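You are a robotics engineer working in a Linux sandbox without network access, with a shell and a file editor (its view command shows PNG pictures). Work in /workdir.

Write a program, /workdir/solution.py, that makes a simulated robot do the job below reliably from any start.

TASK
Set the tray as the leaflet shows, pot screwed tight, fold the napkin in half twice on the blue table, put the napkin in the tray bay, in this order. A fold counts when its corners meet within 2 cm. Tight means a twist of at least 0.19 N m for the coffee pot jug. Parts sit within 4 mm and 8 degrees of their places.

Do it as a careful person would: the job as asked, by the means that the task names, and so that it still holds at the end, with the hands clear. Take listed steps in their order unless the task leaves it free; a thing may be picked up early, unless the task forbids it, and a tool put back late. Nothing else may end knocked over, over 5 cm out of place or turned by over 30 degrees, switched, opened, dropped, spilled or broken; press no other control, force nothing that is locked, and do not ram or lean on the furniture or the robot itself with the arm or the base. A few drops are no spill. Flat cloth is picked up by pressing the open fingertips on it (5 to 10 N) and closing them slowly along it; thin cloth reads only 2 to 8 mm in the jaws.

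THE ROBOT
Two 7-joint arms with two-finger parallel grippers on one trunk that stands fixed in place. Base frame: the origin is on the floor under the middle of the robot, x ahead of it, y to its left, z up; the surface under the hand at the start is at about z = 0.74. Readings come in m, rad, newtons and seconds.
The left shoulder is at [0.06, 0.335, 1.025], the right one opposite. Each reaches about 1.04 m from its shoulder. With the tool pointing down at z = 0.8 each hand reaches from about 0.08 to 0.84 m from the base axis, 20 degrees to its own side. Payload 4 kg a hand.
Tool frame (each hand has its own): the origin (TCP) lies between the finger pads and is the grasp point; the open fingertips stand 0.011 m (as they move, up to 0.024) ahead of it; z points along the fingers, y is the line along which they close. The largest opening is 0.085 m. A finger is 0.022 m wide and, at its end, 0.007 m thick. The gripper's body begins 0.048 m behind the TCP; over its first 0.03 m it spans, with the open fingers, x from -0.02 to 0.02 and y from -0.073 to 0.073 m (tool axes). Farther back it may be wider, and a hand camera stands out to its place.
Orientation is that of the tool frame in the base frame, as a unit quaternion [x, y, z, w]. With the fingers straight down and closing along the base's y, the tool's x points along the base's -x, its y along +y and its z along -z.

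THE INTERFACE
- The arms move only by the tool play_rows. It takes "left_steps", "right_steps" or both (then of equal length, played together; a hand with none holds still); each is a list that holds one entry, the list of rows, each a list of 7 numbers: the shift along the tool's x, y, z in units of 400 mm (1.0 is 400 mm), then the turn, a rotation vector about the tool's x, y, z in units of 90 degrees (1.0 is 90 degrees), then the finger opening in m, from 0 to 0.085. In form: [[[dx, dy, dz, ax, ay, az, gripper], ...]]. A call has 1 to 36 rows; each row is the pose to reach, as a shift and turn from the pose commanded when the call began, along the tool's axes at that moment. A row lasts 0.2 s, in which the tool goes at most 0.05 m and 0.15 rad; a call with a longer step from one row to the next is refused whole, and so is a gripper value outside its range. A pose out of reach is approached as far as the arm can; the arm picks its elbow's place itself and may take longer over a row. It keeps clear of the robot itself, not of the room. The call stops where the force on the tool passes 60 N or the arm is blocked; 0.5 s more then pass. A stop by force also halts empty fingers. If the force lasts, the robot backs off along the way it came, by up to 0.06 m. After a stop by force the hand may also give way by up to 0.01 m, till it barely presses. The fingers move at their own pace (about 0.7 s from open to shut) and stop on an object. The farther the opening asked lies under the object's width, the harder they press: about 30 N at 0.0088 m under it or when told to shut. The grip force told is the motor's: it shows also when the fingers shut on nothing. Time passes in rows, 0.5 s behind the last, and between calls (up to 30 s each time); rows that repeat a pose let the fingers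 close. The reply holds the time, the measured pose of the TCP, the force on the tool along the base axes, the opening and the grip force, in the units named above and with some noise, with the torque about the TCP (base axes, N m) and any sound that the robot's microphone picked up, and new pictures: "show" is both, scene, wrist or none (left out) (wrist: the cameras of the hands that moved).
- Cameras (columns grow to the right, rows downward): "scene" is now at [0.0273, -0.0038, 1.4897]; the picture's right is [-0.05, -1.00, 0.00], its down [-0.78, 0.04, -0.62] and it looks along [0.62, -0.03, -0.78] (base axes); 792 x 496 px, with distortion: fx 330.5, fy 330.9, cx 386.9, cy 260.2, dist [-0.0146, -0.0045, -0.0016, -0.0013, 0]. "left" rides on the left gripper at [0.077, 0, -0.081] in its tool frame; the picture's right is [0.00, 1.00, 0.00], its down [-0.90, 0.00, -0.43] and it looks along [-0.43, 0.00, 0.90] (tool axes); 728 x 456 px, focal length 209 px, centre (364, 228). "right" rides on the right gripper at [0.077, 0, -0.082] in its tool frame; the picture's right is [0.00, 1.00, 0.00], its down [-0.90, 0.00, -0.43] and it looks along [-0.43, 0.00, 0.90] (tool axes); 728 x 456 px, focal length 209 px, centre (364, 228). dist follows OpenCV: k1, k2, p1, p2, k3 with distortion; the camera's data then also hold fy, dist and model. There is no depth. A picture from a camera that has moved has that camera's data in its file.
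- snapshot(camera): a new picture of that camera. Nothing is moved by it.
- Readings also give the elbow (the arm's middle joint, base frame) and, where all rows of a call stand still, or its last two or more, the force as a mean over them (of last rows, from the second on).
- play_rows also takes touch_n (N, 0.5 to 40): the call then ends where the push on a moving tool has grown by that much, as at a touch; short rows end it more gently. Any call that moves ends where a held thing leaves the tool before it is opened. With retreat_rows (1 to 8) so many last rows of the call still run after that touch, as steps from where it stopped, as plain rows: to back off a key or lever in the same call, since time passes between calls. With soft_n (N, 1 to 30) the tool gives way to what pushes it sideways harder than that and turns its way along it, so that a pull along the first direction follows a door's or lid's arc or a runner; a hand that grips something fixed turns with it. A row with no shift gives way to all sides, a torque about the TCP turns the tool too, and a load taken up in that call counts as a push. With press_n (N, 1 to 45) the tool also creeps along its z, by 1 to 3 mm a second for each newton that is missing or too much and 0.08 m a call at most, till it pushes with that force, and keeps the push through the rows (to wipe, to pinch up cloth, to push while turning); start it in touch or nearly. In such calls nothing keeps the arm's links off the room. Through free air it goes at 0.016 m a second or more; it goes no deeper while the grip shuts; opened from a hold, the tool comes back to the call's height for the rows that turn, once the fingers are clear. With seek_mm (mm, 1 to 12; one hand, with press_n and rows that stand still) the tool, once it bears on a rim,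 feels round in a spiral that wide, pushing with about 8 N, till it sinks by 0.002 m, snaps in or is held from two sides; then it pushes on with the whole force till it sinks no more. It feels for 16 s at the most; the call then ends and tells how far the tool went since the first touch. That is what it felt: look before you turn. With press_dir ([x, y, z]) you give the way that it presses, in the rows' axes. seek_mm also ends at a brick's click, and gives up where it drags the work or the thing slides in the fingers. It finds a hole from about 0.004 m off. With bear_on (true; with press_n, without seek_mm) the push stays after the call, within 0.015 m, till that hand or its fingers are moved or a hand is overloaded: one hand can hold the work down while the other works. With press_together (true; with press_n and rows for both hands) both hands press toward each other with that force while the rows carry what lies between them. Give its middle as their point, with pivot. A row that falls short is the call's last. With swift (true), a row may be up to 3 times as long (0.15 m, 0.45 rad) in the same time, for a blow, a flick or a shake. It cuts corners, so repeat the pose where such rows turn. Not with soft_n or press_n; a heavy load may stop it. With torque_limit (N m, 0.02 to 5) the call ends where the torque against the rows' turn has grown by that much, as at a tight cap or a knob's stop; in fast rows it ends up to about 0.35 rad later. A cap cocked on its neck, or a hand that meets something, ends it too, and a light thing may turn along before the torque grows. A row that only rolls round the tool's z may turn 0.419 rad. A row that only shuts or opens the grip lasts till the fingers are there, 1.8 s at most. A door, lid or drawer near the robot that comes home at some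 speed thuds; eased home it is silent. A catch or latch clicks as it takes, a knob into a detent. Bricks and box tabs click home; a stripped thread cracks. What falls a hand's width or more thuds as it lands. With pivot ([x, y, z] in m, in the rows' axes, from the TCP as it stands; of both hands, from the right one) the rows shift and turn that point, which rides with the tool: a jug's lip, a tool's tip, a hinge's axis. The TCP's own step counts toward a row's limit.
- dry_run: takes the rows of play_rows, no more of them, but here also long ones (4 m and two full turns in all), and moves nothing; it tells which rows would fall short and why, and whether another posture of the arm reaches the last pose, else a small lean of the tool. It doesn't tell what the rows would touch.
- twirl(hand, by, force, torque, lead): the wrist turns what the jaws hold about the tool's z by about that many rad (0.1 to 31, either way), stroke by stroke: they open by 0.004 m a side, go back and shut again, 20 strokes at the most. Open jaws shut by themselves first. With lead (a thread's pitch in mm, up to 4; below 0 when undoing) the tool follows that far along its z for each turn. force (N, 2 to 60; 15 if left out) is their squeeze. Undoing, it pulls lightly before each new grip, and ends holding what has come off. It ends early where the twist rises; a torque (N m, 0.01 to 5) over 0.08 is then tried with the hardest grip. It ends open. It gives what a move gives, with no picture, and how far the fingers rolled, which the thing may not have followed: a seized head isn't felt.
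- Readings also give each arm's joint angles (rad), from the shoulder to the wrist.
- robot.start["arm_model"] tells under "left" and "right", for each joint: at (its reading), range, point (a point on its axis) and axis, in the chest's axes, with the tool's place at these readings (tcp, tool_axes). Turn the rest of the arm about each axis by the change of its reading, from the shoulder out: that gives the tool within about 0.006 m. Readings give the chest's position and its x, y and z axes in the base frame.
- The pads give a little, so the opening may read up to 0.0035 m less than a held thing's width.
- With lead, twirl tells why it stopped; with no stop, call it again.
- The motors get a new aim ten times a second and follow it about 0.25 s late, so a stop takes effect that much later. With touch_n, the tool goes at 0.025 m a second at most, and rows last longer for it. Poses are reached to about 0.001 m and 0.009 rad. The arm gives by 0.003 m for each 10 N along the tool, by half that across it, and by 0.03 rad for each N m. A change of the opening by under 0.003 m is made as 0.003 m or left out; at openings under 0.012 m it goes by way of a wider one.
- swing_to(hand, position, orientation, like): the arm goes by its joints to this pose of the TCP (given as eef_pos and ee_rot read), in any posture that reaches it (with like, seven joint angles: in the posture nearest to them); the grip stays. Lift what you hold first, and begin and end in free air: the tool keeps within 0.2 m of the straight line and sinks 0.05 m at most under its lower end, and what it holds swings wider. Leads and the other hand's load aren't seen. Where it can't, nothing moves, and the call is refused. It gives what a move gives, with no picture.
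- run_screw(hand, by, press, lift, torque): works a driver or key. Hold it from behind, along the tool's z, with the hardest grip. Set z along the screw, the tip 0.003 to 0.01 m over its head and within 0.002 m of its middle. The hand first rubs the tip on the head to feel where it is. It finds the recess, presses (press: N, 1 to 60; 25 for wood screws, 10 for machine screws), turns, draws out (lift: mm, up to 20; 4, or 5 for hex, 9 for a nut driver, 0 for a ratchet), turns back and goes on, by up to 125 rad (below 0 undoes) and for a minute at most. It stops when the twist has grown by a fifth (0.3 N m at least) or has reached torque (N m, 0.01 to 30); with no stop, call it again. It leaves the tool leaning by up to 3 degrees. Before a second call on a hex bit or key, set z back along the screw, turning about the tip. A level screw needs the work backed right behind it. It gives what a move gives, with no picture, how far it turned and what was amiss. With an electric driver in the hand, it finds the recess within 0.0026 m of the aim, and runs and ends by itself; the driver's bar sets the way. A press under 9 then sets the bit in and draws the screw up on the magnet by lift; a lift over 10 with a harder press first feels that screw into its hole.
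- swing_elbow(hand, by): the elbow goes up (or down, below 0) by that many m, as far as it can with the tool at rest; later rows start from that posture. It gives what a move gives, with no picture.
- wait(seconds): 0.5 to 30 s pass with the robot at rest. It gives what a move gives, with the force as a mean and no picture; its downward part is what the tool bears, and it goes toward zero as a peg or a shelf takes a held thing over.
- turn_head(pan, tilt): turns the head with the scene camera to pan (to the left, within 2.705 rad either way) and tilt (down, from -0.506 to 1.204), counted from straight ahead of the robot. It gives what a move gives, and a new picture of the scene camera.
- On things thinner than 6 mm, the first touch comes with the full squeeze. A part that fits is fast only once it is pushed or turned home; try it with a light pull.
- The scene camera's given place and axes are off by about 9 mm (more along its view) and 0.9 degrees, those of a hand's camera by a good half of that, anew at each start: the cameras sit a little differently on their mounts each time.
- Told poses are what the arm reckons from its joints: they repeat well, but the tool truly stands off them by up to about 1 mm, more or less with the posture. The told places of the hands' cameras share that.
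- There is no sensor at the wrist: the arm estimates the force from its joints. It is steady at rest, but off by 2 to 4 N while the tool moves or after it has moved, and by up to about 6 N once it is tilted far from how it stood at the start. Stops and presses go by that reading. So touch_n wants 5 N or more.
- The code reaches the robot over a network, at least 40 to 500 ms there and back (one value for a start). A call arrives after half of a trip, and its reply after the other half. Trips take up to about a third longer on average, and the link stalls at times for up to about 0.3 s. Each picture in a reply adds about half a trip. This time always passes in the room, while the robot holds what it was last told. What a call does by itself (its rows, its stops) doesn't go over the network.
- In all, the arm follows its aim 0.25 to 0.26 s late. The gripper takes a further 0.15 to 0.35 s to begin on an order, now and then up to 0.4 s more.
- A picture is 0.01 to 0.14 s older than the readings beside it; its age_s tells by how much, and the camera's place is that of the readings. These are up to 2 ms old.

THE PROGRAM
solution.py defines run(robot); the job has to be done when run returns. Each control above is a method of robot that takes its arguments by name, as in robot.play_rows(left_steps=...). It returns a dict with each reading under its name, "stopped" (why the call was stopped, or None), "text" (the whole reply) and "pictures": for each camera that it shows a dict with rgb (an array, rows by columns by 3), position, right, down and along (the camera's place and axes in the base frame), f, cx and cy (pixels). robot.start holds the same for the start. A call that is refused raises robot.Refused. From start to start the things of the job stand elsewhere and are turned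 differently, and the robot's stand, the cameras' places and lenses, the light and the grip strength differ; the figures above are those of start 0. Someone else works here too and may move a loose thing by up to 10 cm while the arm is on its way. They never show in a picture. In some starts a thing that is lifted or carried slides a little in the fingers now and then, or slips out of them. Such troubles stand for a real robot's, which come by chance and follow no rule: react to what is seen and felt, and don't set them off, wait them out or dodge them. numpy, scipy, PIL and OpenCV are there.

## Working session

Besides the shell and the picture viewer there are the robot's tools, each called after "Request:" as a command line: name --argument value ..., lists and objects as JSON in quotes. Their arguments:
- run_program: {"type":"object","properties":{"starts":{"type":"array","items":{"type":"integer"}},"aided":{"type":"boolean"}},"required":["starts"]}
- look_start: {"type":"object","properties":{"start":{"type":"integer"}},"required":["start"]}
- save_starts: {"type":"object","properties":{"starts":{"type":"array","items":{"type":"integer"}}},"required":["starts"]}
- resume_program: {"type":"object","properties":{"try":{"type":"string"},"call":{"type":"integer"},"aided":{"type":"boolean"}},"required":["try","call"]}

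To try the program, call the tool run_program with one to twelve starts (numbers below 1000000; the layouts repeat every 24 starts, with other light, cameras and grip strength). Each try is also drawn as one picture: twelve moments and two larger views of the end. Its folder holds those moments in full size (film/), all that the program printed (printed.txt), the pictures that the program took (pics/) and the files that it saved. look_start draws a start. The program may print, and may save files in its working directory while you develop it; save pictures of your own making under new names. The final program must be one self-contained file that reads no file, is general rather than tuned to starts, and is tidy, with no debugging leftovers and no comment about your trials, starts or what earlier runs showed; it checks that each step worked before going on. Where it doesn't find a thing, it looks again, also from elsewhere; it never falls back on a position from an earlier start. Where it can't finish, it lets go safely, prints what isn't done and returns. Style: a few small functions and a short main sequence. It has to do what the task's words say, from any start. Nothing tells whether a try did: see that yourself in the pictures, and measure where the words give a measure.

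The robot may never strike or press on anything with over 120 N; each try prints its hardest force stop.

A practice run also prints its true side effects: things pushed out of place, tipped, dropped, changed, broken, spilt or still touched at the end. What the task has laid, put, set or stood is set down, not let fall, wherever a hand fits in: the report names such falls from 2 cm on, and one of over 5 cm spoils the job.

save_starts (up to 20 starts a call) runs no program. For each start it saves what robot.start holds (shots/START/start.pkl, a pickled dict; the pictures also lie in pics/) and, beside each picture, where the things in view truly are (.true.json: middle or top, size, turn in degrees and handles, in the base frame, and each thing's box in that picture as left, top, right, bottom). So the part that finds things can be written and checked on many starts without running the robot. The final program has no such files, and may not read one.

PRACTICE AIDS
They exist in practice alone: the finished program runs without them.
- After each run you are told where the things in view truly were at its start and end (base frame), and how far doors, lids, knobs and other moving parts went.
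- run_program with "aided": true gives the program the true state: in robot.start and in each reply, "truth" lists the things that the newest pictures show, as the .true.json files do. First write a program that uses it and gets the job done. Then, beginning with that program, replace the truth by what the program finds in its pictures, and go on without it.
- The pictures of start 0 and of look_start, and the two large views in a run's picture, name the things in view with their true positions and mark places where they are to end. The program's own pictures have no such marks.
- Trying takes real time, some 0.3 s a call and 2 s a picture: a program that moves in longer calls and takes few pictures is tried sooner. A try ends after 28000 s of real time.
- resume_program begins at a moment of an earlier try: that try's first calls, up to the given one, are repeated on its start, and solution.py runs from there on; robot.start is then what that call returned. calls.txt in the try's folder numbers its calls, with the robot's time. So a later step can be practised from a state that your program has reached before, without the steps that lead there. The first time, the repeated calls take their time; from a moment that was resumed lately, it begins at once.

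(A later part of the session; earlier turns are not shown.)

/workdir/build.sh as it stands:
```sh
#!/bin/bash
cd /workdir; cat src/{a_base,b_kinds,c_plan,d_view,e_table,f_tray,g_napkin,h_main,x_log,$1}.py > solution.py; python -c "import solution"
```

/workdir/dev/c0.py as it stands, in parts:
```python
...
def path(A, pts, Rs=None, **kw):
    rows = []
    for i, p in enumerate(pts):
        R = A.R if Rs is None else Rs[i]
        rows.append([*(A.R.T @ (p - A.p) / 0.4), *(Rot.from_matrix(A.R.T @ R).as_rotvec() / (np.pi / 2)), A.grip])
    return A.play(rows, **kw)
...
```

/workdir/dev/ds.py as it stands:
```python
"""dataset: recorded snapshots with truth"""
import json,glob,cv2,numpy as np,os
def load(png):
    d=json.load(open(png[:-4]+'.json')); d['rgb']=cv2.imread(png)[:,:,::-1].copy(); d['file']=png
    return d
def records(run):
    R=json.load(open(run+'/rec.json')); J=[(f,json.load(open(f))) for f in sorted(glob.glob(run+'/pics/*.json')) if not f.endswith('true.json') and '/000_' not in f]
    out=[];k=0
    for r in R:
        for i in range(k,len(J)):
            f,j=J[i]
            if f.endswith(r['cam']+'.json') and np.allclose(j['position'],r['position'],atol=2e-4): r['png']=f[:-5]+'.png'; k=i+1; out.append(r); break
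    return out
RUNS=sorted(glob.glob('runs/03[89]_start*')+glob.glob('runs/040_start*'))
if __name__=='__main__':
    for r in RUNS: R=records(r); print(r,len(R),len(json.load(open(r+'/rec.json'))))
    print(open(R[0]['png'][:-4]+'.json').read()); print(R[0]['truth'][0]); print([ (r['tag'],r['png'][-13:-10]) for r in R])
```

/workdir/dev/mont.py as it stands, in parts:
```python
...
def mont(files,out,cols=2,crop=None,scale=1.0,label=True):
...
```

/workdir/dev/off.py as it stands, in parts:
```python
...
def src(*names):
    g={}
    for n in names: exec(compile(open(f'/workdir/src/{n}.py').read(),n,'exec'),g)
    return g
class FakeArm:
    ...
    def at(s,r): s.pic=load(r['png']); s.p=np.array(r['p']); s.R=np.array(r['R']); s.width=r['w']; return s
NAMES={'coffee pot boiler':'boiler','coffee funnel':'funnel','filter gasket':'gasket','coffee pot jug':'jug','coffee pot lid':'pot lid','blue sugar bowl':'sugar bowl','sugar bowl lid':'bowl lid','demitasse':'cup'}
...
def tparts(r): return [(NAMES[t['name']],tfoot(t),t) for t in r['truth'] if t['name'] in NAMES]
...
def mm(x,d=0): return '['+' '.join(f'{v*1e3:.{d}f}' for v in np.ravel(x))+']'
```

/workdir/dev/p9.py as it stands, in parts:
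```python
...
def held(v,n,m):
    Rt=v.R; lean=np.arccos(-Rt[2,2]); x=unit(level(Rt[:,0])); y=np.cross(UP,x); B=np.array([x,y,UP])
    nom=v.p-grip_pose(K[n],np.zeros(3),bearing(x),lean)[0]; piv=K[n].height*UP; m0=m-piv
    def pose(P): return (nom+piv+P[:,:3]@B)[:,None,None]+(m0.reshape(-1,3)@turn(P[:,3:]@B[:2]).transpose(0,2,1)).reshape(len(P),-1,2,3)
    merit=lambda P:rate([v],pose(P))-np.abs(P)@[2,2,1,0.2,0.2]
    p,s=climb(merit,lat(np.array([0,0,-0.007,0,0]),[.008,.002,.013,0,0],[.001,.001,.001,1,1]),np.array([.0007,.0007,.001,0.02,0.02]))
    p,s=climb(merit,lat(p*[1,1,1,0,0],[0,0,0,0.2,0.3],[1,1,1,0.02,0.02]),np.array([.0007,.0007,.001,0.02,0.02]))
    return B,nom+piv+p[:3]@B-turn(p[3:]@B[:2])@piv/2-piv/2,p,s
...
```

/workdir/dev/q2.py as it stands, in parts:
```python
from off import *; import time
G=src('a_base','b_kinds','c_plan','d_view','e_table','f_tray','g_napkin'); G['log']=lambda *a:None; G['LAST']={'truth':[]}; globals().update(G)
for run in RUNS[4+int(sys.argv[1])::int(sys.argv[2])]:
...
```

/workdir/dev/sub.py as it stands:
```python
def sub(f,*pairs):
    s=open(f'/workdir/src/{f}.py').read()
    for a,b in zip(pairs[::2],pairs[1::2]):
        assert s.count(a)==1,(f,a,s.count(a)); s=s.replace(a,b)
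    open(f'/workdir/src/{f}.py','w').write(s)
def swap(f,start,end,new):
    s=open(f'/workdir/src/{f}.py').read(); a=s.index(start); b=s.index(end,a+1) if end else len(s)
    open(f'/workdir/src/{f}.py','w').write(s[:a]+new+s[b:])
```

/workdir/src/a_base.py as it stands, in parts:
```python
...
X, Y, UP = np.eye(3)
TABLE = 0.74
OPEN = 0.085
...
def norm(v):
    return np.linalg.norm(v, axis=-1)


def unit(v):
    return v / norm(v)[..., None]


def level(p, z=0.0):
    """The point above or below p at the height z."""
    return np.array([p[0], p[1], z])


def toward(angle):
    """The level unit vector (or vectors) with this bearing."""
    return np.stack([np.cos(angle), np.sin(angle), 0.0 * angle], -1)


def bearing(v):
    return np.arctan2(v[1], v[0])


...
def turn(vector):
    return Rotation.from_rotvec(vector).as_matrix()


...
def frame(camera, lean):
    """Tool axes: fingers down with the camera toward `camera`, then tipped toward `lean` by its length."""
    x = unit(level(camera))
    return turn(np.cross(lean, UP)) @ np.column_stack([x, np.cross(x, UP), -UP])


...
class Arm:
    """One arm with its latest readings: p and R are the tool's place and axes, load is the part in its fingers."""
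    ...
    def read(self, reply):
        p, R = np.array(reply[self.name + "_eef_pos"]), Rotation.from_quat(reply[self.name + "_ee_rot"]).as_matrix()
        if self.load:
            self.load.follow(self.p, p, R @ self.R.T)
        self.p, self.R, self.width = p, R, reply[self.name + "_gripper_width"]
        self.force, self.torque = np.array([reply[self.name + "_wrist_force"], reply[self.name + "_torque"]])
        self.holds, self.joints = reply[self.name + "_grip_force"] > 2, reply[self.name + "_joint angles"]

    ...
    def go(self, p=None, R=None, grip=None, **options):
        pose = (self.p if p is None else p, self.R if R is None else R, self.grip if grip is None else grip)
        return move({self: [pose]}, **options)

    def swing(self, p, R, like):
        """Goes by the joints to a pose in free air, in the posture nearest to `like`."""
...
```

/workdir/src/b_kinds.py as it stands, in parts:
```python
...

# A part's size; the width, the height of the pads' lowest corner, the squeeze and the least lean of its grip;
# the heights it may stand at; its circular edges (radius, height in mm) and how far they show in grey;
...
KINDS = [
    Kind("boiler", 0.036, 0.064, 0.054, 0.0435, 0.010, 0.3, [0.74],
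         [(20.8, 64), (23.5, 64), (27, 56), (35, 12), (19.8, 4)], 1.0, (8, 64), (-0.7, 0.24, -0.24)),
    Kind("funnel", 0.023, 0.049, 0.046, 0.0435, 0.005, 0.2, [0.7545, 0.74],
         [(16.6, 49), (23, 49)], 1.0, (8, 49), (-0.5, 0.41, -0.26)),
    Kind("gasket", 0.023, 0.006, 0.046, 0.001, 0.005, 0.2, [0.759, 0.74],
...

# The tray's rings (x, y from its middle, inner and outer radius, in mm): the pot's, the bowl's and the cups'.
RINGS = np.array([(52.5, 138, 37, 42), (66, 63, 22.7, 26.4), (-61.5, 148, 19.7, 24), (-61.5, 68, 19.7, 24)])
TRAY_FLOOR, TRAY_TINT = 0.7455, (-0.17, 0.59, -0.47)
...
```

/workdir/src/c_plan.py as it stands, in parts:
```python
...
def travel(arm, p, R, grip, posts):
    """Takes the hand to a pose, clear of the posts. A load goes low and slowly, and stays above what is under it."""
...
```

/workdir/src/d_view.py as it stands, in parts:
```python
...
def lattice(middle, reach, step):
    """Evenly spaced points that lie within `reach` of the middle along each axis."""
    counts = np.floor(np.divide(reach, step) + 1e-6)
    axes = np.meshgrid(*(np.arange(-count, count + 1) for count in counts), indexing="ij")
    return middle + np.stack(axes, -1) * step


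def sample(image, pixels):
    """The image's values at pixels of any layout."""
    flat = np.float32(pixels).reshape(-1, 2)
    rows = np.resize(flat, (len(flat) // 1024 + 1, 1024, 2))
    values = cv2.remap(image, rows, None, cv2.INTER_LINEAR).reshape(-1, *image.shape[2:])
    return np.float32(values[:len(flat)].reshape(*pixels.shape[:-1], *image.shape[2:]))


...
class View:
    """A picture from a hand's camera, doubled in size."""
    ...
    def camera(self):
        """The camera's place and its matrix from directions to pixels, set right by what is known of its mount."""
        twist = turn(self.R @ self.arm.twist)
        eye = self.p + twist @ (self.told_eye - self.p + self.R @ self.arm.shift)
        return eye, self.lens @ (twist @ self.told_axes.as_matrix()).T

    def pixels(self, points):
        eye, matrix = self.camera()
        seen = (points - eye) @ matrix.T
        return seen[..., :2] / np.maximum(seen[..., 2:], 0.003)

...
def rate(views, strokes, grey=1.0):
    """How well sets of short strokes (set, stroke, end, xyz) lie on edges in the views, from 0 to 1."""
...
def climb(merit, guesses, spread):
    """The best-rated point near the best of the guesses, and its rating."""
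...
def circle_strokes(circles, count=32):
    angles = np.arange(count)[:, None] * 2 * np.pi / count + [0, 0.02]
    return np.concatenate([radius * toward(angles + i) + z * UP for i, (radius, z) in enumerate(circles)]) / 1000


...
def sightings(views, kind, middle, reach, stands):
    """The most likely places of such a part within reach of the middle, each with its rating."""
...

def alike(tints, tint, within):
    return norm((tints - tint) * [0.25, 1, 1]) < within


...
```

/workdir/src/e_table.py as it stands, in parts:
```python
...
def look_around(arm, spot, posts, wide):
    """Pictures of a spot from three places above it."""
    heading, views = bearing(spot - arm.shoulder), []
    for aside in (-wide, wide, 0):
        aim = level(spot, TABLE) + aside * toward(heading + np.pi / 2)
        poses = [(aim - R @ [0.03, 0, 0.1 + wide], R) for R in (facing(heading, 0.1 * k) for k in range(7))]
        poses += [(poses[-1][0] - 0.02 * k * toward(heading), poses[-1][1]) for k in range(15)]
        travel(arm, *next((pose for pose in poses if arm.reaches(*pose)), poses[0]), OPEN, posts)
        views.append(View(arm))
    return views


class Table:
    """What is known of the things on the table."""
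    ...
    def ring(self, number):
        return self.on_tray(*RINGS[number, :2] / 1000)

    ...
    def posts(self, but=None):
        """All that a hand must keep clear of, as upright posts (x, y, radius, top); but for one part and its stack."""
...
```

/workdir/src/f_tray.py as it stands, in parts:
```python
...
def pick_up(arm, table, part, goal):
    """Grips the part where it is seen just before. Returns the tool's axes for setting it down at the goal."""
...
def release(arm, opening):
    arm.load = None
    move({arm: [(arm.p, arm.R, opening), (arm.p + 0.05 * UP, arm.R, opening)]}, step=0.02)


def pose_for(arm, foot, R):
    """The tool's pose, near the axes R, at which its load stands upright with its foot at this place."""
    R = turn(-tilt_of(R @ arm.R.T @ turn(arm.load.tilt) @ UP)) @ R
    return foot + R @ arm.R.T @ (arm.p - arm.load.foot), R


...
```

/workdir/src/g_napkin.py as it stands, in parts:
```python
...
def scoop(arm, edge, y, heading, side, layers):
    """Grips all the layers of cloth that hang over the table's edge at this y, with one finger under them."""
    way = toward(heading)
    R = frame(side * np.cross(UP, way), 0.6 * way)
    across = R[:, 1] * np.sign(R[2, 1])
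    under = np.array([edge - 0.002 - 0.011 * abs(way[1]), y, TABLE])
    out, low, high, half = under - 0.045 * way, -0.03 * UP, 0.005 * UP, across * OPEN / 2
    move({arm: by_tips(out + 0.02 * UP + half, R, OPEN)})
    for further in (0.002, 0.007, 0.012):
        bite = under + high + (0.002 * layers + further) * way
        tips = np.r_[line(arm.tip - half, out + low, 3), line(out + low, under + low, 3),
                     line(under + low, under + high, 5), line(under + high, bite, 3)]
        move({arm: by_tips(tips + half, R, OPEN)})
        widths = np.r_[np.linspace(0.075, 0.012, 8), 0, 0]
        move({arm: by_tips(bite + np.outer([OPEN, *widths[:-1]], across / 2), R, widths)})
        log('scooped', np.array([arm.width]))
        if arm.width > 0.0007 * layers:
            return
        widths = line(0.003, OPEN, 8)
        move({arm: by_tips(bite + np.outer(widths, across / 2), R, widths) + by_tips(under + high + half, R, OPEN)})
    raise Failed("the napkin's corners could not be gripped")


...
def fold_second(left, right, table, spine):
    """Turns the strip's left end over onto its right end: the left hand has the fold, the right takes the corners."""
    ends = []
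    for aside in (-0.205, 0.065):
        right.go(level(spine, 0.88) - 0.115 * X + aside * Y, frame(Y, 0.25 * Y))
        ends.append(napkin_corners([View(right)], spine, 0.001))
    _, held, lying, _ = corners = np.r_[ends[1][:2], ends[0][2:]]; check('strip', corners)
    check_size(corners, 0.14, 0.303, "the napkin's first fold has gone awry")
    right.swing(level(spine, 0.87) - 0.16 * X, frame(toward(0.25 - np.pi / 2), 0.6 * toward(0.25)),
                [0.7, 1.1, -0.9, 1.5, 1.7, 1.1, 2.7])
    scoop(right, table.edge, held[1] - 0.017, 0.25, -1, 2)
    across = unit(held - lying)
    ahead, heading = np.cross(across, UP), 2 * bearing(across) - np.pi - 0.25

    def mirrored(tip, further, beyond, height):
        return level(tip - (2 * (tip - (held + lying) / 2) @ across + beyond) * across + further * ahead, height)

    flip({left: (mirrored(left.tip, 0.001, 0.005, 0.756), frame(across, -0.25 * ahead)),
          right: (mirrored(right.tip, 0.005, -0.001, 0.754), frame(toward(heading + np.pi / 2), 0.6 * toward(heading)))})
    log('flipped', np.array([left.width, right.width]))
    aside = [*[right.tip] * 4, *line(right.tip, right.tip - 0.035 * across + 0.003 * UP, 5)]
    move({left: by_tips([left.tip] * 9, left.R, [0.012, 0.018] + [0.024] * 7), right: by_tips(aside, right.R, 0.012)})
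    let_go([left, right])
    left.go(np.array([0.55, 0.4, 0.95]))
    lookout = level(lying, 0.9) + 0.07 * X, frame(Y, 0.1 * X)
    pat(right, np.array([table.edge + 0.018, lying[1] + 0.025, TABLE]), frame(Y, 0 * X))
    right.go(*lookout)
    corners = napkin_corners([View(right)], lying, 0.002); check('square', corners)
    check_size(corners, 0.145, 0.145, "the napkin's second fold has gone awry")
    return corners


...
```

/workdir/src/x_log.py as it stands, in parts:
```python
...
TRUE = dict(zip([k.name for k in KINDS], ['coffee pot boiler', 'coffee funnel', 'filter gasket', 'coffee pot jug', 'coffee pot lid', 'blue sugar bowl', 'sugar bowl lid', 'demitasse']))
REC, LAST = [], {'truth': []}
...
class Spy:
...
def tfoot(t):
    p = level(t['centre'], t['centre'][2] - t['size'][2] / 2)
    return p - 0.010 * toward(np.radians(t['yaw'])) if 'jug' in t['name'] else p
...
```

```bash
cd /workdir
python - <<'E'
import sys; sys.path.insert(0,'dev')
from sub import *
sub('g_napkin',
'''        if arm.width > 0.0007 * layers:
            return''','''        if 0.0007 * layers < arm.width < 0.008:
            return''',
'''    right.swing(level(spine, 0.87) - 0.16 * X, frame(toward(0.25 - np.pi / 2), 0.6 * toward(0.25)),
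                [0.7, 1.1, -0.9, 1.5, 1.7, 1.1, 2.7])
    scoop(right, table.edge, held[1] - 0.017, 0.25, -1, 2)
    across = unit(held - lying)
    ahead, heading = np.cross(across, UP), 2 * bearing(across) - np.pi - 0.25
''','''    slant = np.interp(table.edge, [0.37, 0.455], [0.25, 0.03])
    right.swing(level(spine, 0.87) - 0.16 * X, frame(toward(slant - np.pi / 2), 0.6 * toward(slant)),
                [0.7, 1.1, -0.9, 1.5, 1.7, 1.1, 2.7])
    scoop(right, table.edge, held[1] - 0.017, slant, -1, 2)
    across = unit(held - lying)
    ahead, heading = np.cross(across, UP), 2 * bearing(across) - np.pi - slant
''',
'''    lookout = level(lying, 0.9) + 0.07 * X, frame(Y, 0.1 * X)
''','',
'''    right.go(*lookout)
''','''    right.go(level(lying, 0.92) + 0.05 * X, frame(Y, 0.25 * Y))
''')
E
python - <<'E'
import sys; sys.path.insert(0,'/workdir/dev')
from off import *
import os; os.chdir('/workdir')
for run in ['runs/039_start2','runs/040_start5','runs/041_start96','runs/046_start56']:
    print(run, os.path.exists(run+'/cal.pkl'))
    for r in records(run):
        T=[(t['name'],t['tilt'],np.round(t['centre'],3).tolist()) for t in r['truth'] if t.get('tilt',0)>8 and t['name'] in NAMES]
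        if T: print('  ',r['tag'],r['png'][-13:],T)
r=records('runs/046_start54')[-1]; print([t for t in r['truth'] if t['name']=='demitasse'])
E
```

```text
runs/039_start2 True
   held jug 071_right.png [('coffee pot jug', 84, [0.453, -0.059, 0.769])]
   find jug 076_right.png [('coffee pot jug', 84, [0.453, -0.059, 0.769])]
   find jug 079_right.png [('coffee pot jug', 84, [0.453, -0.059, 0.769])]
   find jug 087_right.png [('coffee pot jug', 84, [0.452, -0.069, 0.769])]
   held jug 093_right.png [('coffee pot jug', 79, [0.666, -0.074, 0.869])]
   find jug 098_right.png [('coffee pot jug', 84, [0.663, -0.069, 0.843])]
   find jug 130_right.png [('coffee pot jug', 84, [0.73, 0.085, 0.768])]
   find jug 143_right.png [('coffee pot jug', 84, [0.75, 0.089, 0.769])]
   find jug 145_right.png [('coffee pot jug', 84, [0.75, 0.089, 0.769])]
   find jug 151_right.png [('coffee pot jug', 84, [0.77, 0.099, 0.769])]
   find pot lid 153_right.png [('coffee pot jug', 84, [0.77, 0.099, 0.769])]
   held pot lid 159_right.png [('coffee pot jug', 84, [0.77, 0.099, 0.769])]
   find pot lid 163_right.png [('coffee pot lid', 13, [0.761, 0.094, 0.821]), ('coffee pot jug', 84, [0.77, 0.099, 0.769])]
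   find sugar bowl 166_right.png [('coffee pot lid', 13, [0.761, 0.094, 0.821]), ('coffee pot jug', 84, [0.77, 0.099, 0.769])]
   held sugar bowl 171_right.png [('coffee pot lid', 13, [0.761, 0.094, 0.821]), ('coffee pot jug', 84, [0.77, 0.099, 0.769])]
   find sugar bowl 175_right.png [('coffee pot lid', 13, [0.761, 0.094, 0.821]), ('coffee pot jug', 84, [0.77, 0.099, 0.769])]
   find bowl lid 178_right.png [('coffee pot lid', 13, [0.761, 0.094, 0.821]), ('coffee pot jug', 84, [0.77, 0.099, 0.769])]
   held bowl lid 183_right.png [('coffee pot lid', 13, [0.761, 0.094, 0.821]), ('coffee pot jug', 84, [0.77, 0.099, 0.769])]
   find bowl lid 187_right.png [('coffee pot lid', 13, [0.761, 0.094, 0.821]), ('coffee pot jug', 84, [0.77, 0.099, 0.769])]
   find cup 190_right.png [('coffee pot lid', 13, [0.761, 0.094, 0.821]), ('coffee pot jug', 84, [0.77, 0.099, 0.769])]
   held cup 195_right.png [('coffee pot lid', 13, [0.761, 0.094, 0.821]), ('coffee pot jug', 84, [0.77, 0.099, 0.769])]
   find cup 199_right.png [('coffee pot lid', 13, [0.761, 0.094, 0.821]), ('coffee pot jug', 84, [0.77, 0.099, 0.769])]
   find cup 202_right.png [('coffee pot lid', 13, [0.761, 0.094, 0.821]), ('coffee pot jug', 84, [0.77, 0.099, 0.769])]
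   held cup 207_right.png [('coffee pot lid', 13, [0.761, 0.094, 0.821]), ('coffee pot jug', 84, [0.77, 0.099, 0.769])]
   find cup 211_right.png [('coffee pot lid', 13, [0.761, 0.094, 0.821]), ('coffee pot jug', 84, [0.77, 0.099, 0.769])]
   find jug 213_right.png [('coffee pot lid', 13, [0.761, 0.094, 0.821]), ('coffee pot jug', 84, [0.77, 0.099, 0.769])]
   find jug 224_right.png [('coffee pot jug', 84, [0.786, 0.095, 0.769])]
   end 226_right.png [('coffee pot jug', 84, [0.786, 0.095, 0.769])]
runs/040_start5 True
   lost 031_right.png [('coffee pot boiler', 17, [0.682, -0.191, 0.788])]
   find boiler 034_right.png [('coffee pot boiler', 17, [0.682, -0.191, 0.788])]
runs/041_start96 False
   look_around 171_right.png [('coffee pot lid', 30, [0.66, -0.038, 0.77])]
   look_around 173_right.png [('coffee pot lid', 30, [0.66, -0.038, 0.77])]
   look_around 175_right.png [('coffee pot lid', 30, [0.66, -0.038, 0.77])]
   look_around 178_right.png [('coffee pot lid', 30, [0.66, -0.038, 0.77])]
   look_around 180_right.png [('coffee pot lid', 30, [0.66, -0.038, 0.77])]
   look_around 182_right.png [('coffee pot lid', 30, [0.66, -0.038, 0.77])]
   find 184_right.png [('coffee pot lid', 30, [0.66, -0.038, 0.77])]
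   find 191_right.png [('coffee pot lid', 30, [0.66, -0.038, 0.77])]
   look_around 193_right.png [('coffee pot lid', 30, [0.66, -0.038, 0.77])]
   look_around 196_right.png [('coffee pot lid', 30, [0.66, -0.038, 0.77])]
   look_around 198_right.png [('coffee pot lid', 30, [0.66, -0.038, 0.77])]
   look_around 200_right.png [('coffee pot lid', 30, [0.66, -0.038, 0.77])]
   look_around 202_right.png [('coffee pot lid', 30, [0.66, -0.038, 0.77])]
   look_around 204_right.png [('coffee pot lid', 30, [0.66, -0.038, 0.77])]
   run 207_right.png [('coffee pot lid', 30, [0.66, -0.038, 0.77])]
runs/046_start56 False
[{'name': 'demitasse', 'centre': [0.527, -0.301, 0.762], 'size': [0.049, 0.047, 0.044], 'yaw': 148.0, 'tilt': 73, 'foot_top_z': [0.724, 0.8]}, {'name': 'demitasse', 'centre': [0.609, -0.151, 0.768], 'size': [0.049, 0.047, 0.044], 'yaw': 77.0, 'tilt': 0, 'foot_top_z': [0.746, 0.79]}]
```

```bash
cd /workdir && rm -f v/m.png; python - <<'E'
import sys; sys.path.insert(0,'/workdir/dev')
from off import *
G=src('a_base','b_kinds','c_plan','d_view'); globals().update(G)
ims=[]
run='runs/047_start243'; R=[r for r in records(run) if r['tag']=='survey']; A={n:FakeArm(n) for n in('left','right')}
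cal=records(run)
for n in A:
    c=[r for r in cal if r['cam']==n][-1]['cal']; A[n].shift,A[n].twist=np.array(c)
V=[(View(A[r['cam']].at(r)),r) for r in R]
BASE=dict(zip([k.name for k in KINDS],[35,4,23,27,32,17,18,17]))
for k in KINDS:
    c=[]
    for v,r in V:
        for n,f,t in tparts(r):
            if n==k.name:
                px=v.pixels(f+k.height/2*UP); d=f-v.camera()[0]
                if 60<px[0]<1390 and 50<px[1]<480: c.append((norm(d[:2])/-d[2]-1.5*norm(d),v,f,px))
    _,v,f,px=max(c,key=lambda x:x[0]); s=4; x0,y0=int(px[0])-45,int(px[1])-45
    im=cv2.resize(v.rgb[y0:y0+90,x0:x0+90,::-1],None,fx=s,fy=s,interpolation=cv2.INTER_CUBIC)
    for q in v.pixels(f+circle_strokes([(BASE[k.name],0),k.circles[0]])[:,0]): cv2.circle(im,(int((q[0]-x0+.5)*s),int((q[1]-y0+.5)*s)),1,(0,255,0),-1)
    ims.append(im)
mont(ims,'v/m.png',4)
E
```

```text
(no output)
```

View /workdir/v/m.png

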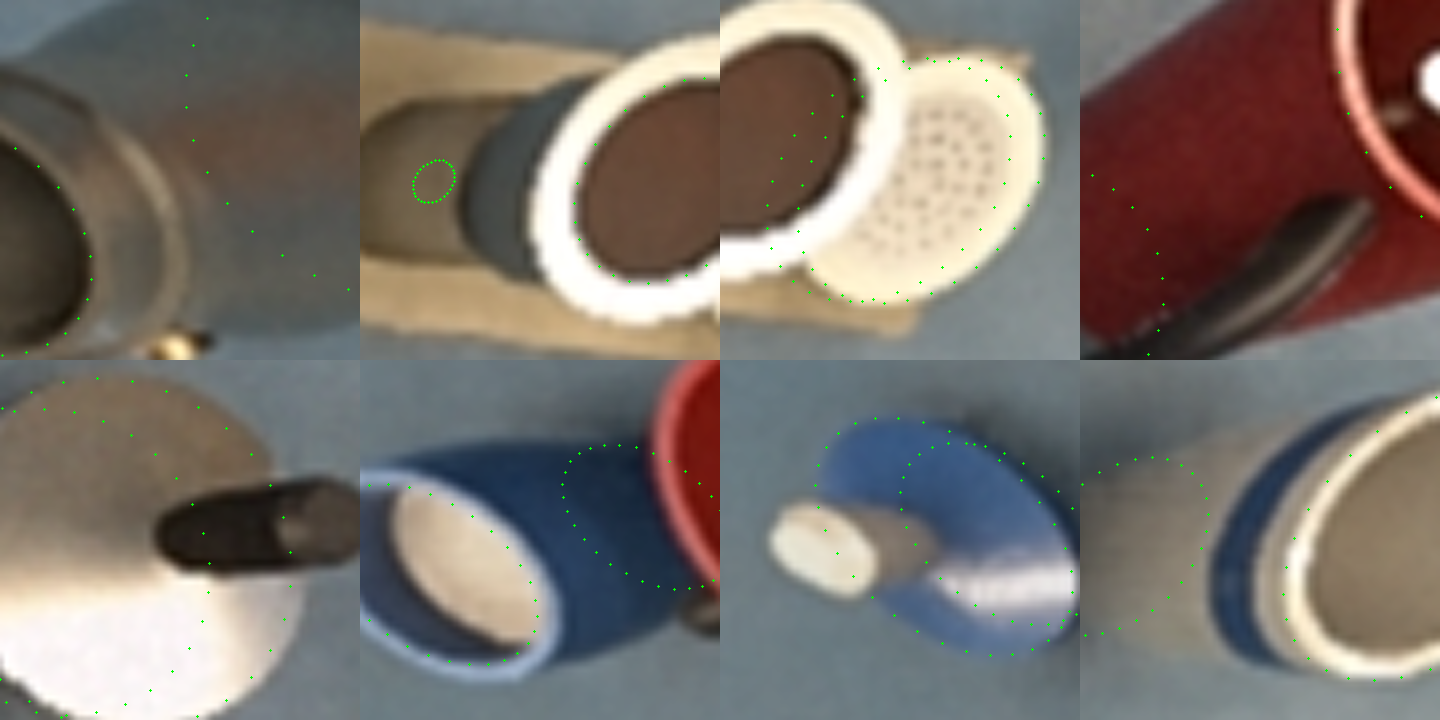

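```bash
cd /workdir && python - <<'E'
import sys; sys.path.insert(0,'dev')
from sub import *
swap('b_kinds','# A part','# The tray',"""# A part's size and the radius of its foot; the width, the height of the pads' lowest corner, the squeeze and the least
# lean of its grip; the heights it may stand at; its circular edges (radius, height in mm) and how far they show in
# grey; a circle on it and that circle's tint (brightness, redness and blueness, as logs against the table's).
Kind = namedtuple("Kind", "name radius height base width low squeeze lean stands circles grey patch tint")
KINDS = [
    Kind("boiler", 0.036, 0.064, 0.035, 0.054, 0.0435, 0.010, 0.3, [0.74],
         [(20.8, 64), (23.5, 64), (27, 56), (35, 12), (19.8, 4)], 1.0, (8, 64), (-0.7, 0.24, -0.24)),
    Kind("funnel", 0.023, 0.049, 0.004, 0.046, 0.0435, 0.005, 0.2, [0.7545, 0.74],
         [(16.6, 49), (23, 49)], 1.0, (8, 49), (-0.5, 0.41, -0.26)),
    Kind("gasket", 0.023, 0.006, 0.023, 0.046, 0.001, 0.005, 0.2, [0.759, 0.74],
         [(22.8, 6), (22.8, 2), (16.8, 6)], 1.0, (8, 6), (0.41, 0.19, -0.17)),
    Kind("jug", 0.037, 0.070, 0.027, 0.073, 0.055, 0.010, 0.2, [0.74],
         [(35, 70), (33.6, 70), (36, 70), (27, 21), (4.5, 58)], 0.4, (28, 70), (-1.15, 1.37, -0.31)),
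    Kind("pot lid", 0.036, 0.034, 0.032, 0.016, 0.019, 0.010, 0.2, [0.74],
         [(36, 8), (9, 31.5), (7, 34.5)], 1.0, (28, 10), (-0.03, 0.23, -0.2)),
    Kind("sugar bowl", 0.025, 0.036, 0.017, 0.050, 0.012, 0.006, 0.3, [0.74],
         [(19.5, 36), (23, 36), (19.5, 27), (24.5, 26)], 0.0, (8, 30), (0.47, 0.2, -0.18)),
    Kind("bowl lid", 0.023, 0.030, 0.018, 0.016, 0.017, 0.008, 0.3, [0.74],
         [(23, 8.5), (8.5, 27), (5, 30)], 0.4, (19, 10), (-0.14, -0.13, 0.22)),
    Kind("cup", 0.025, 0.044, 0.017, 0.049, 0.028, 0.006, 0.3, [0.74],
         [(24.8, 44), (21, 44), (13.5, 4)], 1.0, (8, 44), (-0.18, 0.25, -0.24)),
]
STAND = Kind("funnel stand", 0.018, 0.039, 0, 0, 0, 0, 0, [0.74],
             [(16.1, 39), (10.2, 39)], 1.0, (13, 39), (0.32, 0.23, -0.28))

""")
sub('d_view','''def alike(tints, tint, within):''','''def standing_out(view, points):
    """How unlike both the table and the tray these points look, from 0 to 1; NaN where hidden."""
    tints = view.tints(points)[..., None, :] - [(0, 0, 0), TRAY_TINT]
    return np.clip(norm(tints * [0.25, 1, 1]).min(-1) / 0.12 - 0.7, 0, 1)


def outmost(kind, axes, ways):
    """The points, from its middle, at which a part with these axes reaches farthest along these ways."""
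    radii, heights = np.transpose([*np.divide(kind.circles, 1000), (kind.base, 0)]) - [[0], [kind.height / 2]]
    along = (ways * axes).sum(-1, keepdims=True)
    across = ways - along * axes + 1e-9
    rim = (norm(across)[..., None] * radii + along * heights).argmax(-1)[..., None]
    return heights[rim] * axes + radii[rim] * unit(across)


def outline_match(views, kind, middles, axes):
    """How well the part's outline in these poses divides other colours from those of the table and the tray."""
    marks, circle = [], toward(np.arange(12) * np.pi / 6)[:, :2]
    for view in views:
        sight = unit(middles - view.camera()[0])
        side = unit(np.cross(sight, X))
        ways = circle @ np.stack([side, np.cross(sight, side)], 1)
        outline = middles[:, None] + outmost(kind, axes[:, None], ways)
        steps = outline[:, :, None] + ways[:, :, None] * np.c_[[-0.006, -0.002, 0.002, 0.006]]
        marks.append(standing_out(view, steps) @ [0.5, 0.5, -0.5, -0.5])
    return np.nansum(marks, (0, 2)) / (np.isfinite(marks).sum((0, 2)) + 3)


def fit_fallen(views, kind, spot, reach, floors, others, seeds):
    """The foot, tilt and rating of a part that may lie anyhow around the spot, but not where the others' middles are.

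    It tries upright poses with their feet at the seeds, and poses at random that rest at about the floors' heights.
    """
    def parts_of(poses):
        return poses[:, :3], turn(poses[:, 3:])

    def merit(poses):
        middles, spins = parts_of(poses)
        points = middles[:, None] + strokes.reshape(-1, 3) @ spins.transpose(0, 2, 1)
        sunk = np.maximum(TABLE - (middles + outmost(kind, spins[..., 2], -UP))[:, 2], 0)
        return (rate(views, points.reshape(len(poses), -1, 2, 3), kind.grey) - 30 * sunk
                + 0.4 * outline_match(views, kind, middles, spins[..., 2]))

    dice, count = np.random.default_rng(0), 300000
    strokes = circle_strokes(kind.circles) - kind.height / 2 * UP
    tilts = np.pi * dice.random((count, 1)) * toward(2 * np.pi * dice.random(count))
    axes = Rotation.from_rotvec(tilts).apply(UP)
    middles = spot + dice.uniform(-reach, reach, (count, 3))
    middles[:, 2] = dice.choice(floors, count) + dice.uniform(0, 0.005, count) - outmost(kind, axes, -UP)[:, 2]
    likely = np.nan_to_num([standing_out(view, middles) for view in views], nan=0.5).mean(0) > 0.55
    poses = np.c_[middles, tilts][likely & (distance.cdist(middles, others).min(1) > 0.028)]
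    marks = [outline_match(views, kind, poses[first:first + 2000, :3], turn(poses[first:first + 2000, 3:])[..., 2])
             for first in range(0, len(poses), 2000)]
    starts = [*np.array_split(poses[np.argsort(-np.concatenate(marks))[:400]], 1),
              *np.c_[np.add(seeds, kind.height / 2 * UP), np.zeros_like(seeds)][:, None]]
    found = []
    for guesses in starts:
        for spread in (0.004, 0.002):
            pose, mark = climb(merit, guesses, spread * np.array([1, 1, 0.7, 45, 45, 0]))
            guesses = pose[None]
        found.append((mark, pose))
    mark, pose = max(found, key=lambda seen: seen[0])
    return pose[:3] - turn(pose[3:]) @ UP * kind.height / 2, pose[3:], mark


def alike(tints, tint, within):''')
E
cat > dev/f1.py <<'E'
from off import *; import time
G=src('a_base','b_kinds','c_plan','d_view','e_table'); G['log']=lambda *a:None; globals().update(G)
KN={k.name:k for k in KINDS}
def views_of(R):
    A=FakeArm('right'); A.shift,A.twist=np.array(R[-1]['cal']); return [View(A.at(r)) for r in R]
def draw(V,kind,foot,tilt):
    ims=[]
    for v in V:
        c=v.pixels(foot+turn(tilt)@UP*kind.height/2); x0,y0=np.clip(np.int32(c)-110,0,[1456-220,760-220]); im=v.rgb[y0:y0+220,x0:x0+220,::-1].copy()
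        for q in v.pixels(foot+circle_strokes([(kind.base*1e3,0),*kind.circles[:2]])[:,0]@turn(tilt).T): cv2.circle(im,(int(q[0]-x0),int(q[1]-y0)),1,(0,255,0),-1)
        ims.append(im)
    return ims
if __name__=='__main__':
    ims=[]
    for run,name,sl in [('runs/046_start54','cup',slice(0,3)),('runs/041_start96','pot lid',slice(0,3)),('runs/046_start54','cup',slice(0,6)),('runs/041_start96','pot lid',slice(0,6))]:
        R=[r for r in records(run) if r['tag']=='look_around'][sl]; V=views_of(R); k=KN[name]
        T=max([t for t in R[-1]['truth'] if NAMES.get(t['name'])==name],key=lambda t:t['tilt']); spot=np.array(T['centre'])+[.03,-.02,0]
        others=[t['centre'] for t in R[-1]['truth'] if t['name'] in NAMES and t is not T]
        t0=time.time(); seen=sorted(sightings(V,k,spot,(.14,.14),[.74]),key=lambda s:-s[0])
        foot,tilt,mark=fit_fallen(V,k,spot,.12,[.74,.7455],others,[s[1] for s in seen[:2]])
        print(run,name,round(time.time()-t0),'s mark',round(mark,2),'upright',round(seen[0][0],2),mm(foot+turn(tilt)@UP*k.height/2-T['centre']),round(np.degrees(norm(tilt))),T['tilt'],'edge',np.round([rate([v],(foot+circle_strokes(k.circles)@turn(tilt).T)[None],k.grey)[0] for v in V],2))
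        ims+=draw(V[:3],k,foot,tilt)
    mont(ims,'v/m.png',6)
E
rm -f v/m.png; python dev/f1.py
```

```text
runs/046_start54 cup 6 s mark 0.72 upright 0.08 [-44 69 22] 105 73 edge [0.41 0.51 0.59]
runs/041_start96 pot lid 6 s mark 0.65 upright -0.02 [0 1 0] 30 30 edge [0.34 0.47 0.43]
runs/046_start54 cup 15 s mark 0.6 upright 0.08 [-46 66 16] 104 73 edge [0.55 0.5  0.55 0.31 0.38 0.3 ]
runs/041_start96 pot lid 15 s mark 0.65 upright -0.06 [-0 1 0] 30 30 edge [0.31 0.47 0.43 0.3  0.39 0.45]
```

View /workdir/v/m.png

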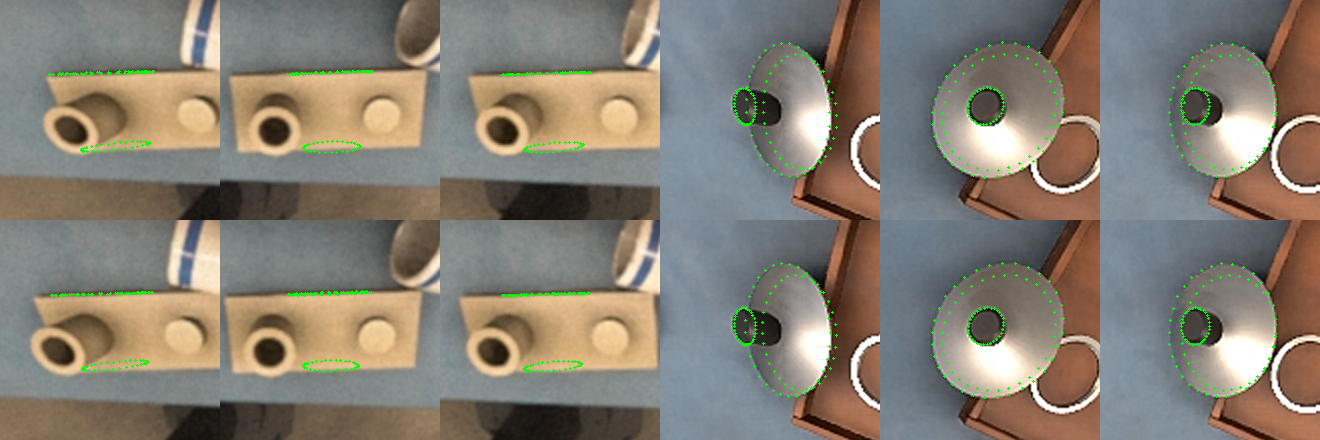

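```bash
cd /workdir && python - <<'E'
import sys; sys.path.insert(0,'dev')
from sub import *
swap('d_view','def fit_fallen','def alike','''def resting_poses(views, kind, spot, reach, floors, others):
    """Unlike poses (middle, tilt) around the spot whose outlines suit the views, away from the others' middles."""
    dice, count = np.random.default_rng(0), 300000
    tilts = np.pi * dice.random((count, 1)) * toward(2 * np.pi * dice.random(count))
    axes, middles = Rotation.from_rotvec(tilts).apply(UP), spot + dice.uniform(-reach, reach, (count, 3))
    middles[:, 2] = dice.choice(floors, count) + dice.uniform(0, 0.005, count) - outmost(kind, axes, -UP)[:, 2]
    free = distance.cdist(middles, others).min(1) > 0.028
    likely = np.flatnonzero(free & (np.nan_to_num([standing_out(view, middles) for view in views], nan=0.5).mean(0) > 0.55))
    marks = np.concatenate([outline_match(views, kind, middles[some], axes[some]) for some in np.array_split(likely, 40)])
    order, chosen = likely[np.argsort(-marks)], []
    while len(order) and len(chosen) < 8:
        chosen.append(order[0])
        order = order[norm(middles[order] - middles[order[0]]) + 0.02 * norm(axes[order] - axes[order[0]]) > 0.02]
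    return list(np.c_[middles, tilts][chosen])


def fit_fallen(views, kind, pose):
    """Shifts and tips a part from a pose (middle, tilt) till it suits the views best: its rating, foot and tilt."""
    def merit(poses):
        middles, spins = poses[:, :3], turn(poses[:, 3:])
        points = (middles[:, None] + strokes.reshape(-1, 3) @ spins.transpose(0, 2, 1)).reshape(len(poses), -1, 2, 3)
        axes = spins[..., 2]
        rims = [rate([view], points, kind.grey) * np.clip(2 * abs(unit(middles - view.p) * axes).sum(1), 0.3, 1) for view in views]
        sunk = np.maximum(TABLE - (middles + outmost(kind, axes, -UP))[:, 2], 0)
        return np.mean(rims, 0) + 0.6 * outline_match(views, kind, middles, axes) - 30 * sunk

    strokes = circle_strokes(kind.circles, 24) - kind.height / 2 * UP
    for spread in (0.004, 0.002):
        pose, mark = climb(merit, pose[None], spread * np.array([1, 1, 0.7, 45, 45, 0]))
    return mark, pose[:3] - turn(pose[3:]) @ UP * kind.height / 2, pose[3:]


''')
sub('d_view','''        rims = [rate([view], points, kind.grey) * np.clip(2 * abs(unit(middles - view.p) * axes).sum(1), 0.3, 1) for view in views]
''','''        facing_us = [abs((unit(middles - view.told_eye) * axes).sum(1)) for view in views]
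        rims = [rate([view], points, kind.grey) for view in views] * np.clip(np.multiply(facing_us, 2), 0.3, 1)
''')
s=open('dev/f1.py').read()
s=s.replace("foot,tilt,mark=fit_fallen(V,k,spot,.12,[.74,.7455],others,[s[1] for s in seen[:2]])","P=resting_poses(V,k,spot,.12,[.74,.7455],others)+[np.r_[s[1]+k.height/2*UP,0,0,0] for s in seen[:2]]; F=[fit_fallen(V,k,p) for p in P]; print([f'{f[0]:.2f}/{norm(f[1]+turn(f[2])@UP*k.height/2-T[\"centre\"])*1e3:.0f}/{np.degrees(norm(f[2])):.0f}' for f in F]); mark,foot,tilt=max(F,key=lambda f:f[0])".replace('T["centre"]','C')).replace("t0=time.time(); seen","C=np.array(T['centre']); t0=time.time(); seen")
open('dev/f1.py','w').write(s)
E
rm -f v/m.png; python dev/f1.py
```

```text
['0.42/107/113', '0.45/4/62', '0.47/116/170', '0.40/104/95', '0.42/103/50', '0.39/103/50', '0.39/114/80', '0.44/87/88', '0.45/110/20', '0.35/82/13']
runs/046_start54 cup 8 s mark 0.47 upright 0.08 [-57 102 4] 170 73 edge [0.25 0.12 0.16]
['0.72/1/31', '0.72/1/30', '0.37/15/146', '0.35/13/154', '0.25/25/77', '0.26/133/69', '0.25/114/130', '0.25/89/63', '0.26/131/1', '0.51/3/23']
runs/041_start96 pot lid 8 s mark 0.72 upright -0.02 [0 1 0] 31 30 edge [0.32 0.48 0.44]
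['0.46/2/74', '0.48/107/129', '0.37/108/81', '0.40/104/35', '0.36/106/130', '0.46/120/73', '0.40/104/95', '0.44/117/165', '0.41/104/35', '0.20/23/54']
runs/046_start54 cup 15 s mark 0.48 upright 0.08 [-48 95 11] 129 73 edge [0.22 0.1  0.18 0.22 0.17 0.17]
['0.71/1/30', '0.71/1/30', '0.40/14/150', '0.70/1/30', '0.29/6/129', '0.22/137/54', '0.24/25/78', '0.23/90/65', '0.23/131/3', '0.24/110/18']
runs/041_start96 pot lid 14 s mark 0.71 upright -0.06 [0 1 0] 30 30 edge [0.31 0.47 0.43 0.3  0.37 0.44]
```

View /workdir/v/m.png

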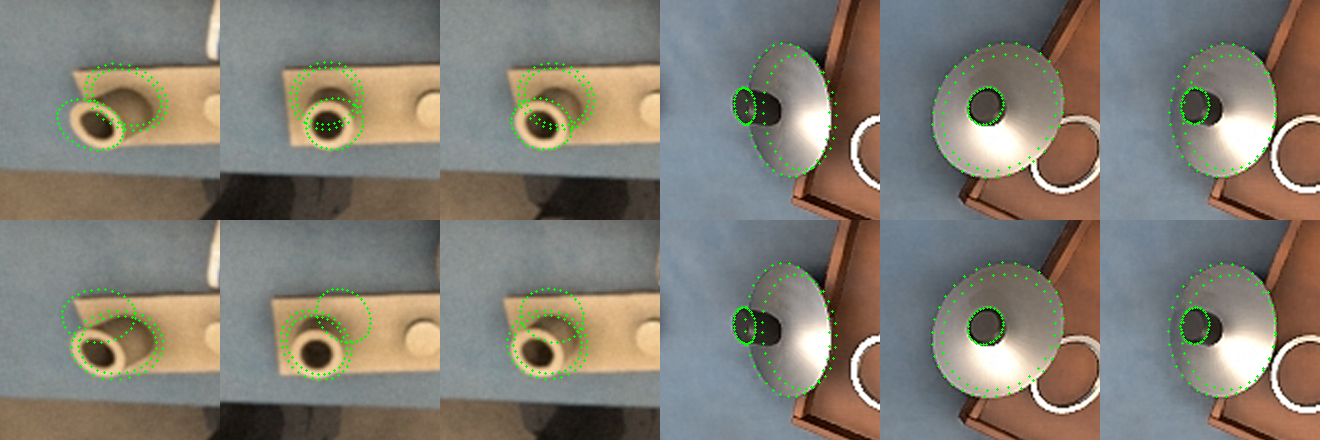

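```bash
cd /workdir && cat > dev/f2.py <<'E'
from f1 import *
ims=[]
for run,c in [('runs/046_start54',[.527,-.29,.76]),('runs/041_start96',[.66,-.038,.77])]:
    R=[r for r in records(run) if r['tag']=='look_around'][:3]; V=views_of(R)
    cells=lattice(np.array(c),(.1,.12,0),.0007)[::-1,::-1,0]
    for v in V[:2]:
        ims.append(np.uint8(sample(v.rgb,v.pixels(cells)))[...,::-1]); ims.append(cv2.cvtColor(np.uint8(255*np.nan_to_num(standing_out(v,cells),nan=.3)),cv2.COLOR_GRAY2BGR))
mont(ims,'v/m.png',4)
E
rm -f v/m.png; python dev/f2.py
```

```text
(no output)
```

View /workdir/v/m.png

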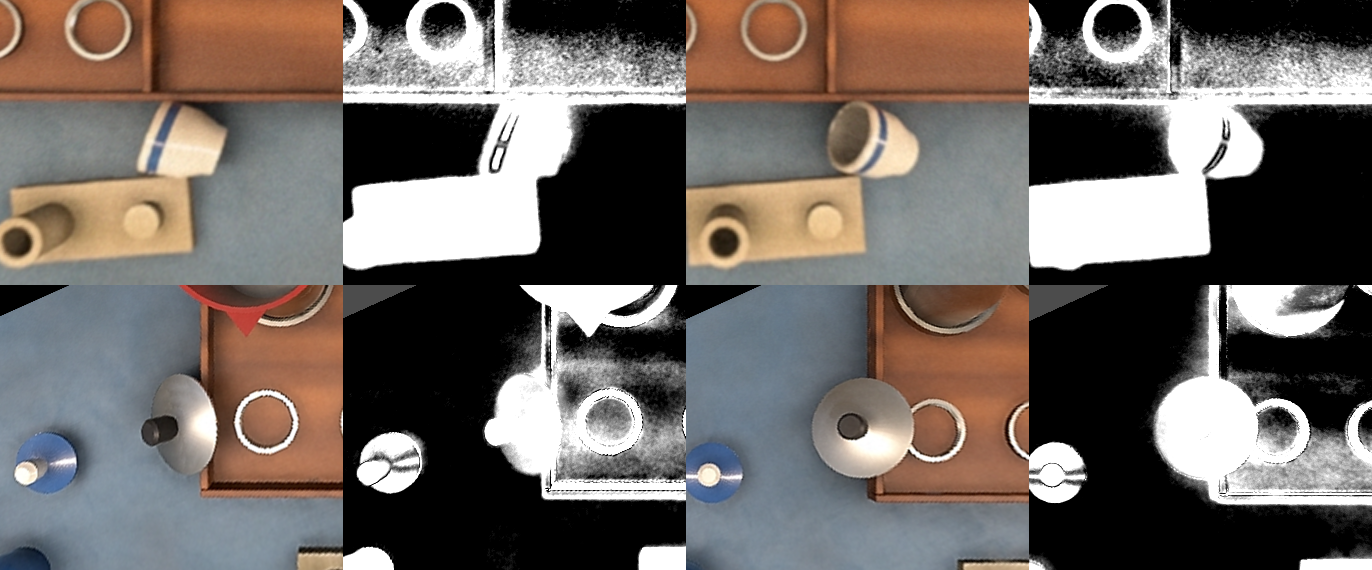

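```bash
cd /workdir && python - <<'E'
import sys; sys.path.insert(0,'dev')
from sub import *
sub('e_table','''    for aside in (-wide, wide, 0):
        aim = level(spot, TABLE) + aside * toward(heading + np.pi / 2)
''','''    for way in ((-0.4, -1, 0), (-0.4, 1, 0), (0.6, 0, 0)):
        aim = level(spot, TABLE) + wide * turn(heading * UP) @ way
''')
open('src/y_drop.py','w').write('''_move2 = move
DROP = {}
def move(paths, **kw):
    if 'share' in DROP and len(paths) == 1:
        (arm, poses), = paths.items(); share = DROP.pop('share'); k = max(1, int(share * len(poses)))
        poses = poses[:k] + [(p, R, min(OPEN, g + 0.03)) for p, R, g in (poses[k:] + poses[-1:] * 3)[:3]]
        return _move2({arm: poses}, **kw)
    return _move2(paths, **kw)
def run(robot):
    rng = dice(robot); robot = Spy(robot); left, right = Arm(robot, 'left'), Arm(robot, 'right'); arm = right
    table = Table(left, right); META = []
    for part, (r, z) in zip(table.parts, zip([0, 0, 0, 0, 0, 1, 1, 2, 3], [0, .016, .06, .06, .12, 0, .03, 0, 0])):
        for attempt in range(2):
            try:
                goal = table.ring(r) + z * UP; R = pick_up(arm, table, part, goal)
                DROP['share'] = rng.uniform(0.1, 0.6)
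                if attempt == 1:
                    share = DROP.pop('share'); p, R = pose_for(arm, part.foot + (goal - part.foot) * share * [1, 1, 0] + 0.035 * UP, arm.R)
                    travel(arm, p, R, arm.grip, table.posts(part))
                    arm.go(arm.p + 0.01 * UP, turn(rng.uniform(0.5, 0.9) * np.cross(arm.R[:, 2] * [1, 1, 0] + 0.3 * toward(rng.uniform(0, 6.3)), UP) / 0.3 / 1.5) @ arm.R)
                else:
                    travel(arm, *pose_for(arm, goal + 0.018 * UP, R), arm.grip, table.posts(part))
                spot = part.foot; release(arm, OPEN); n = len(REC)
                look_around(arm, spot, table.posts(), 0.1)
                T = [t for rec in REC[n:] for t in rec['truth'] if t['name'] == TRUE[part.kind.name]]
                if not T: print('lost', part.kind.name); break
                t = min(T, key=lambda t: norm((t['centre'] - spot)[:2]))
                META.append(dict(kind=part.kind.name, n=n, spot=spot.tolist(), truth=t, attempt=attempt, stand=table.stand.tolist(), fixed=[list(map(float, f)) for f in table.fixed[-2:]])); json.dump(META, open('meta.json', 'w'))
                print(part.kind.name[:6], attempt, t['tilt'], end='|')
                part.foot, part.tilt, part.handle = tfoot(t), np.zeros(3), np.radians(t['yaw']) if part.kind.name == 'jug' else None
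                if t['tilt'] > 6: break
            except Failed as e: print('FAILED', e); release(arm, OPEN); break
''')
E
./build.sh y_drop
```

```text
(no output)
```

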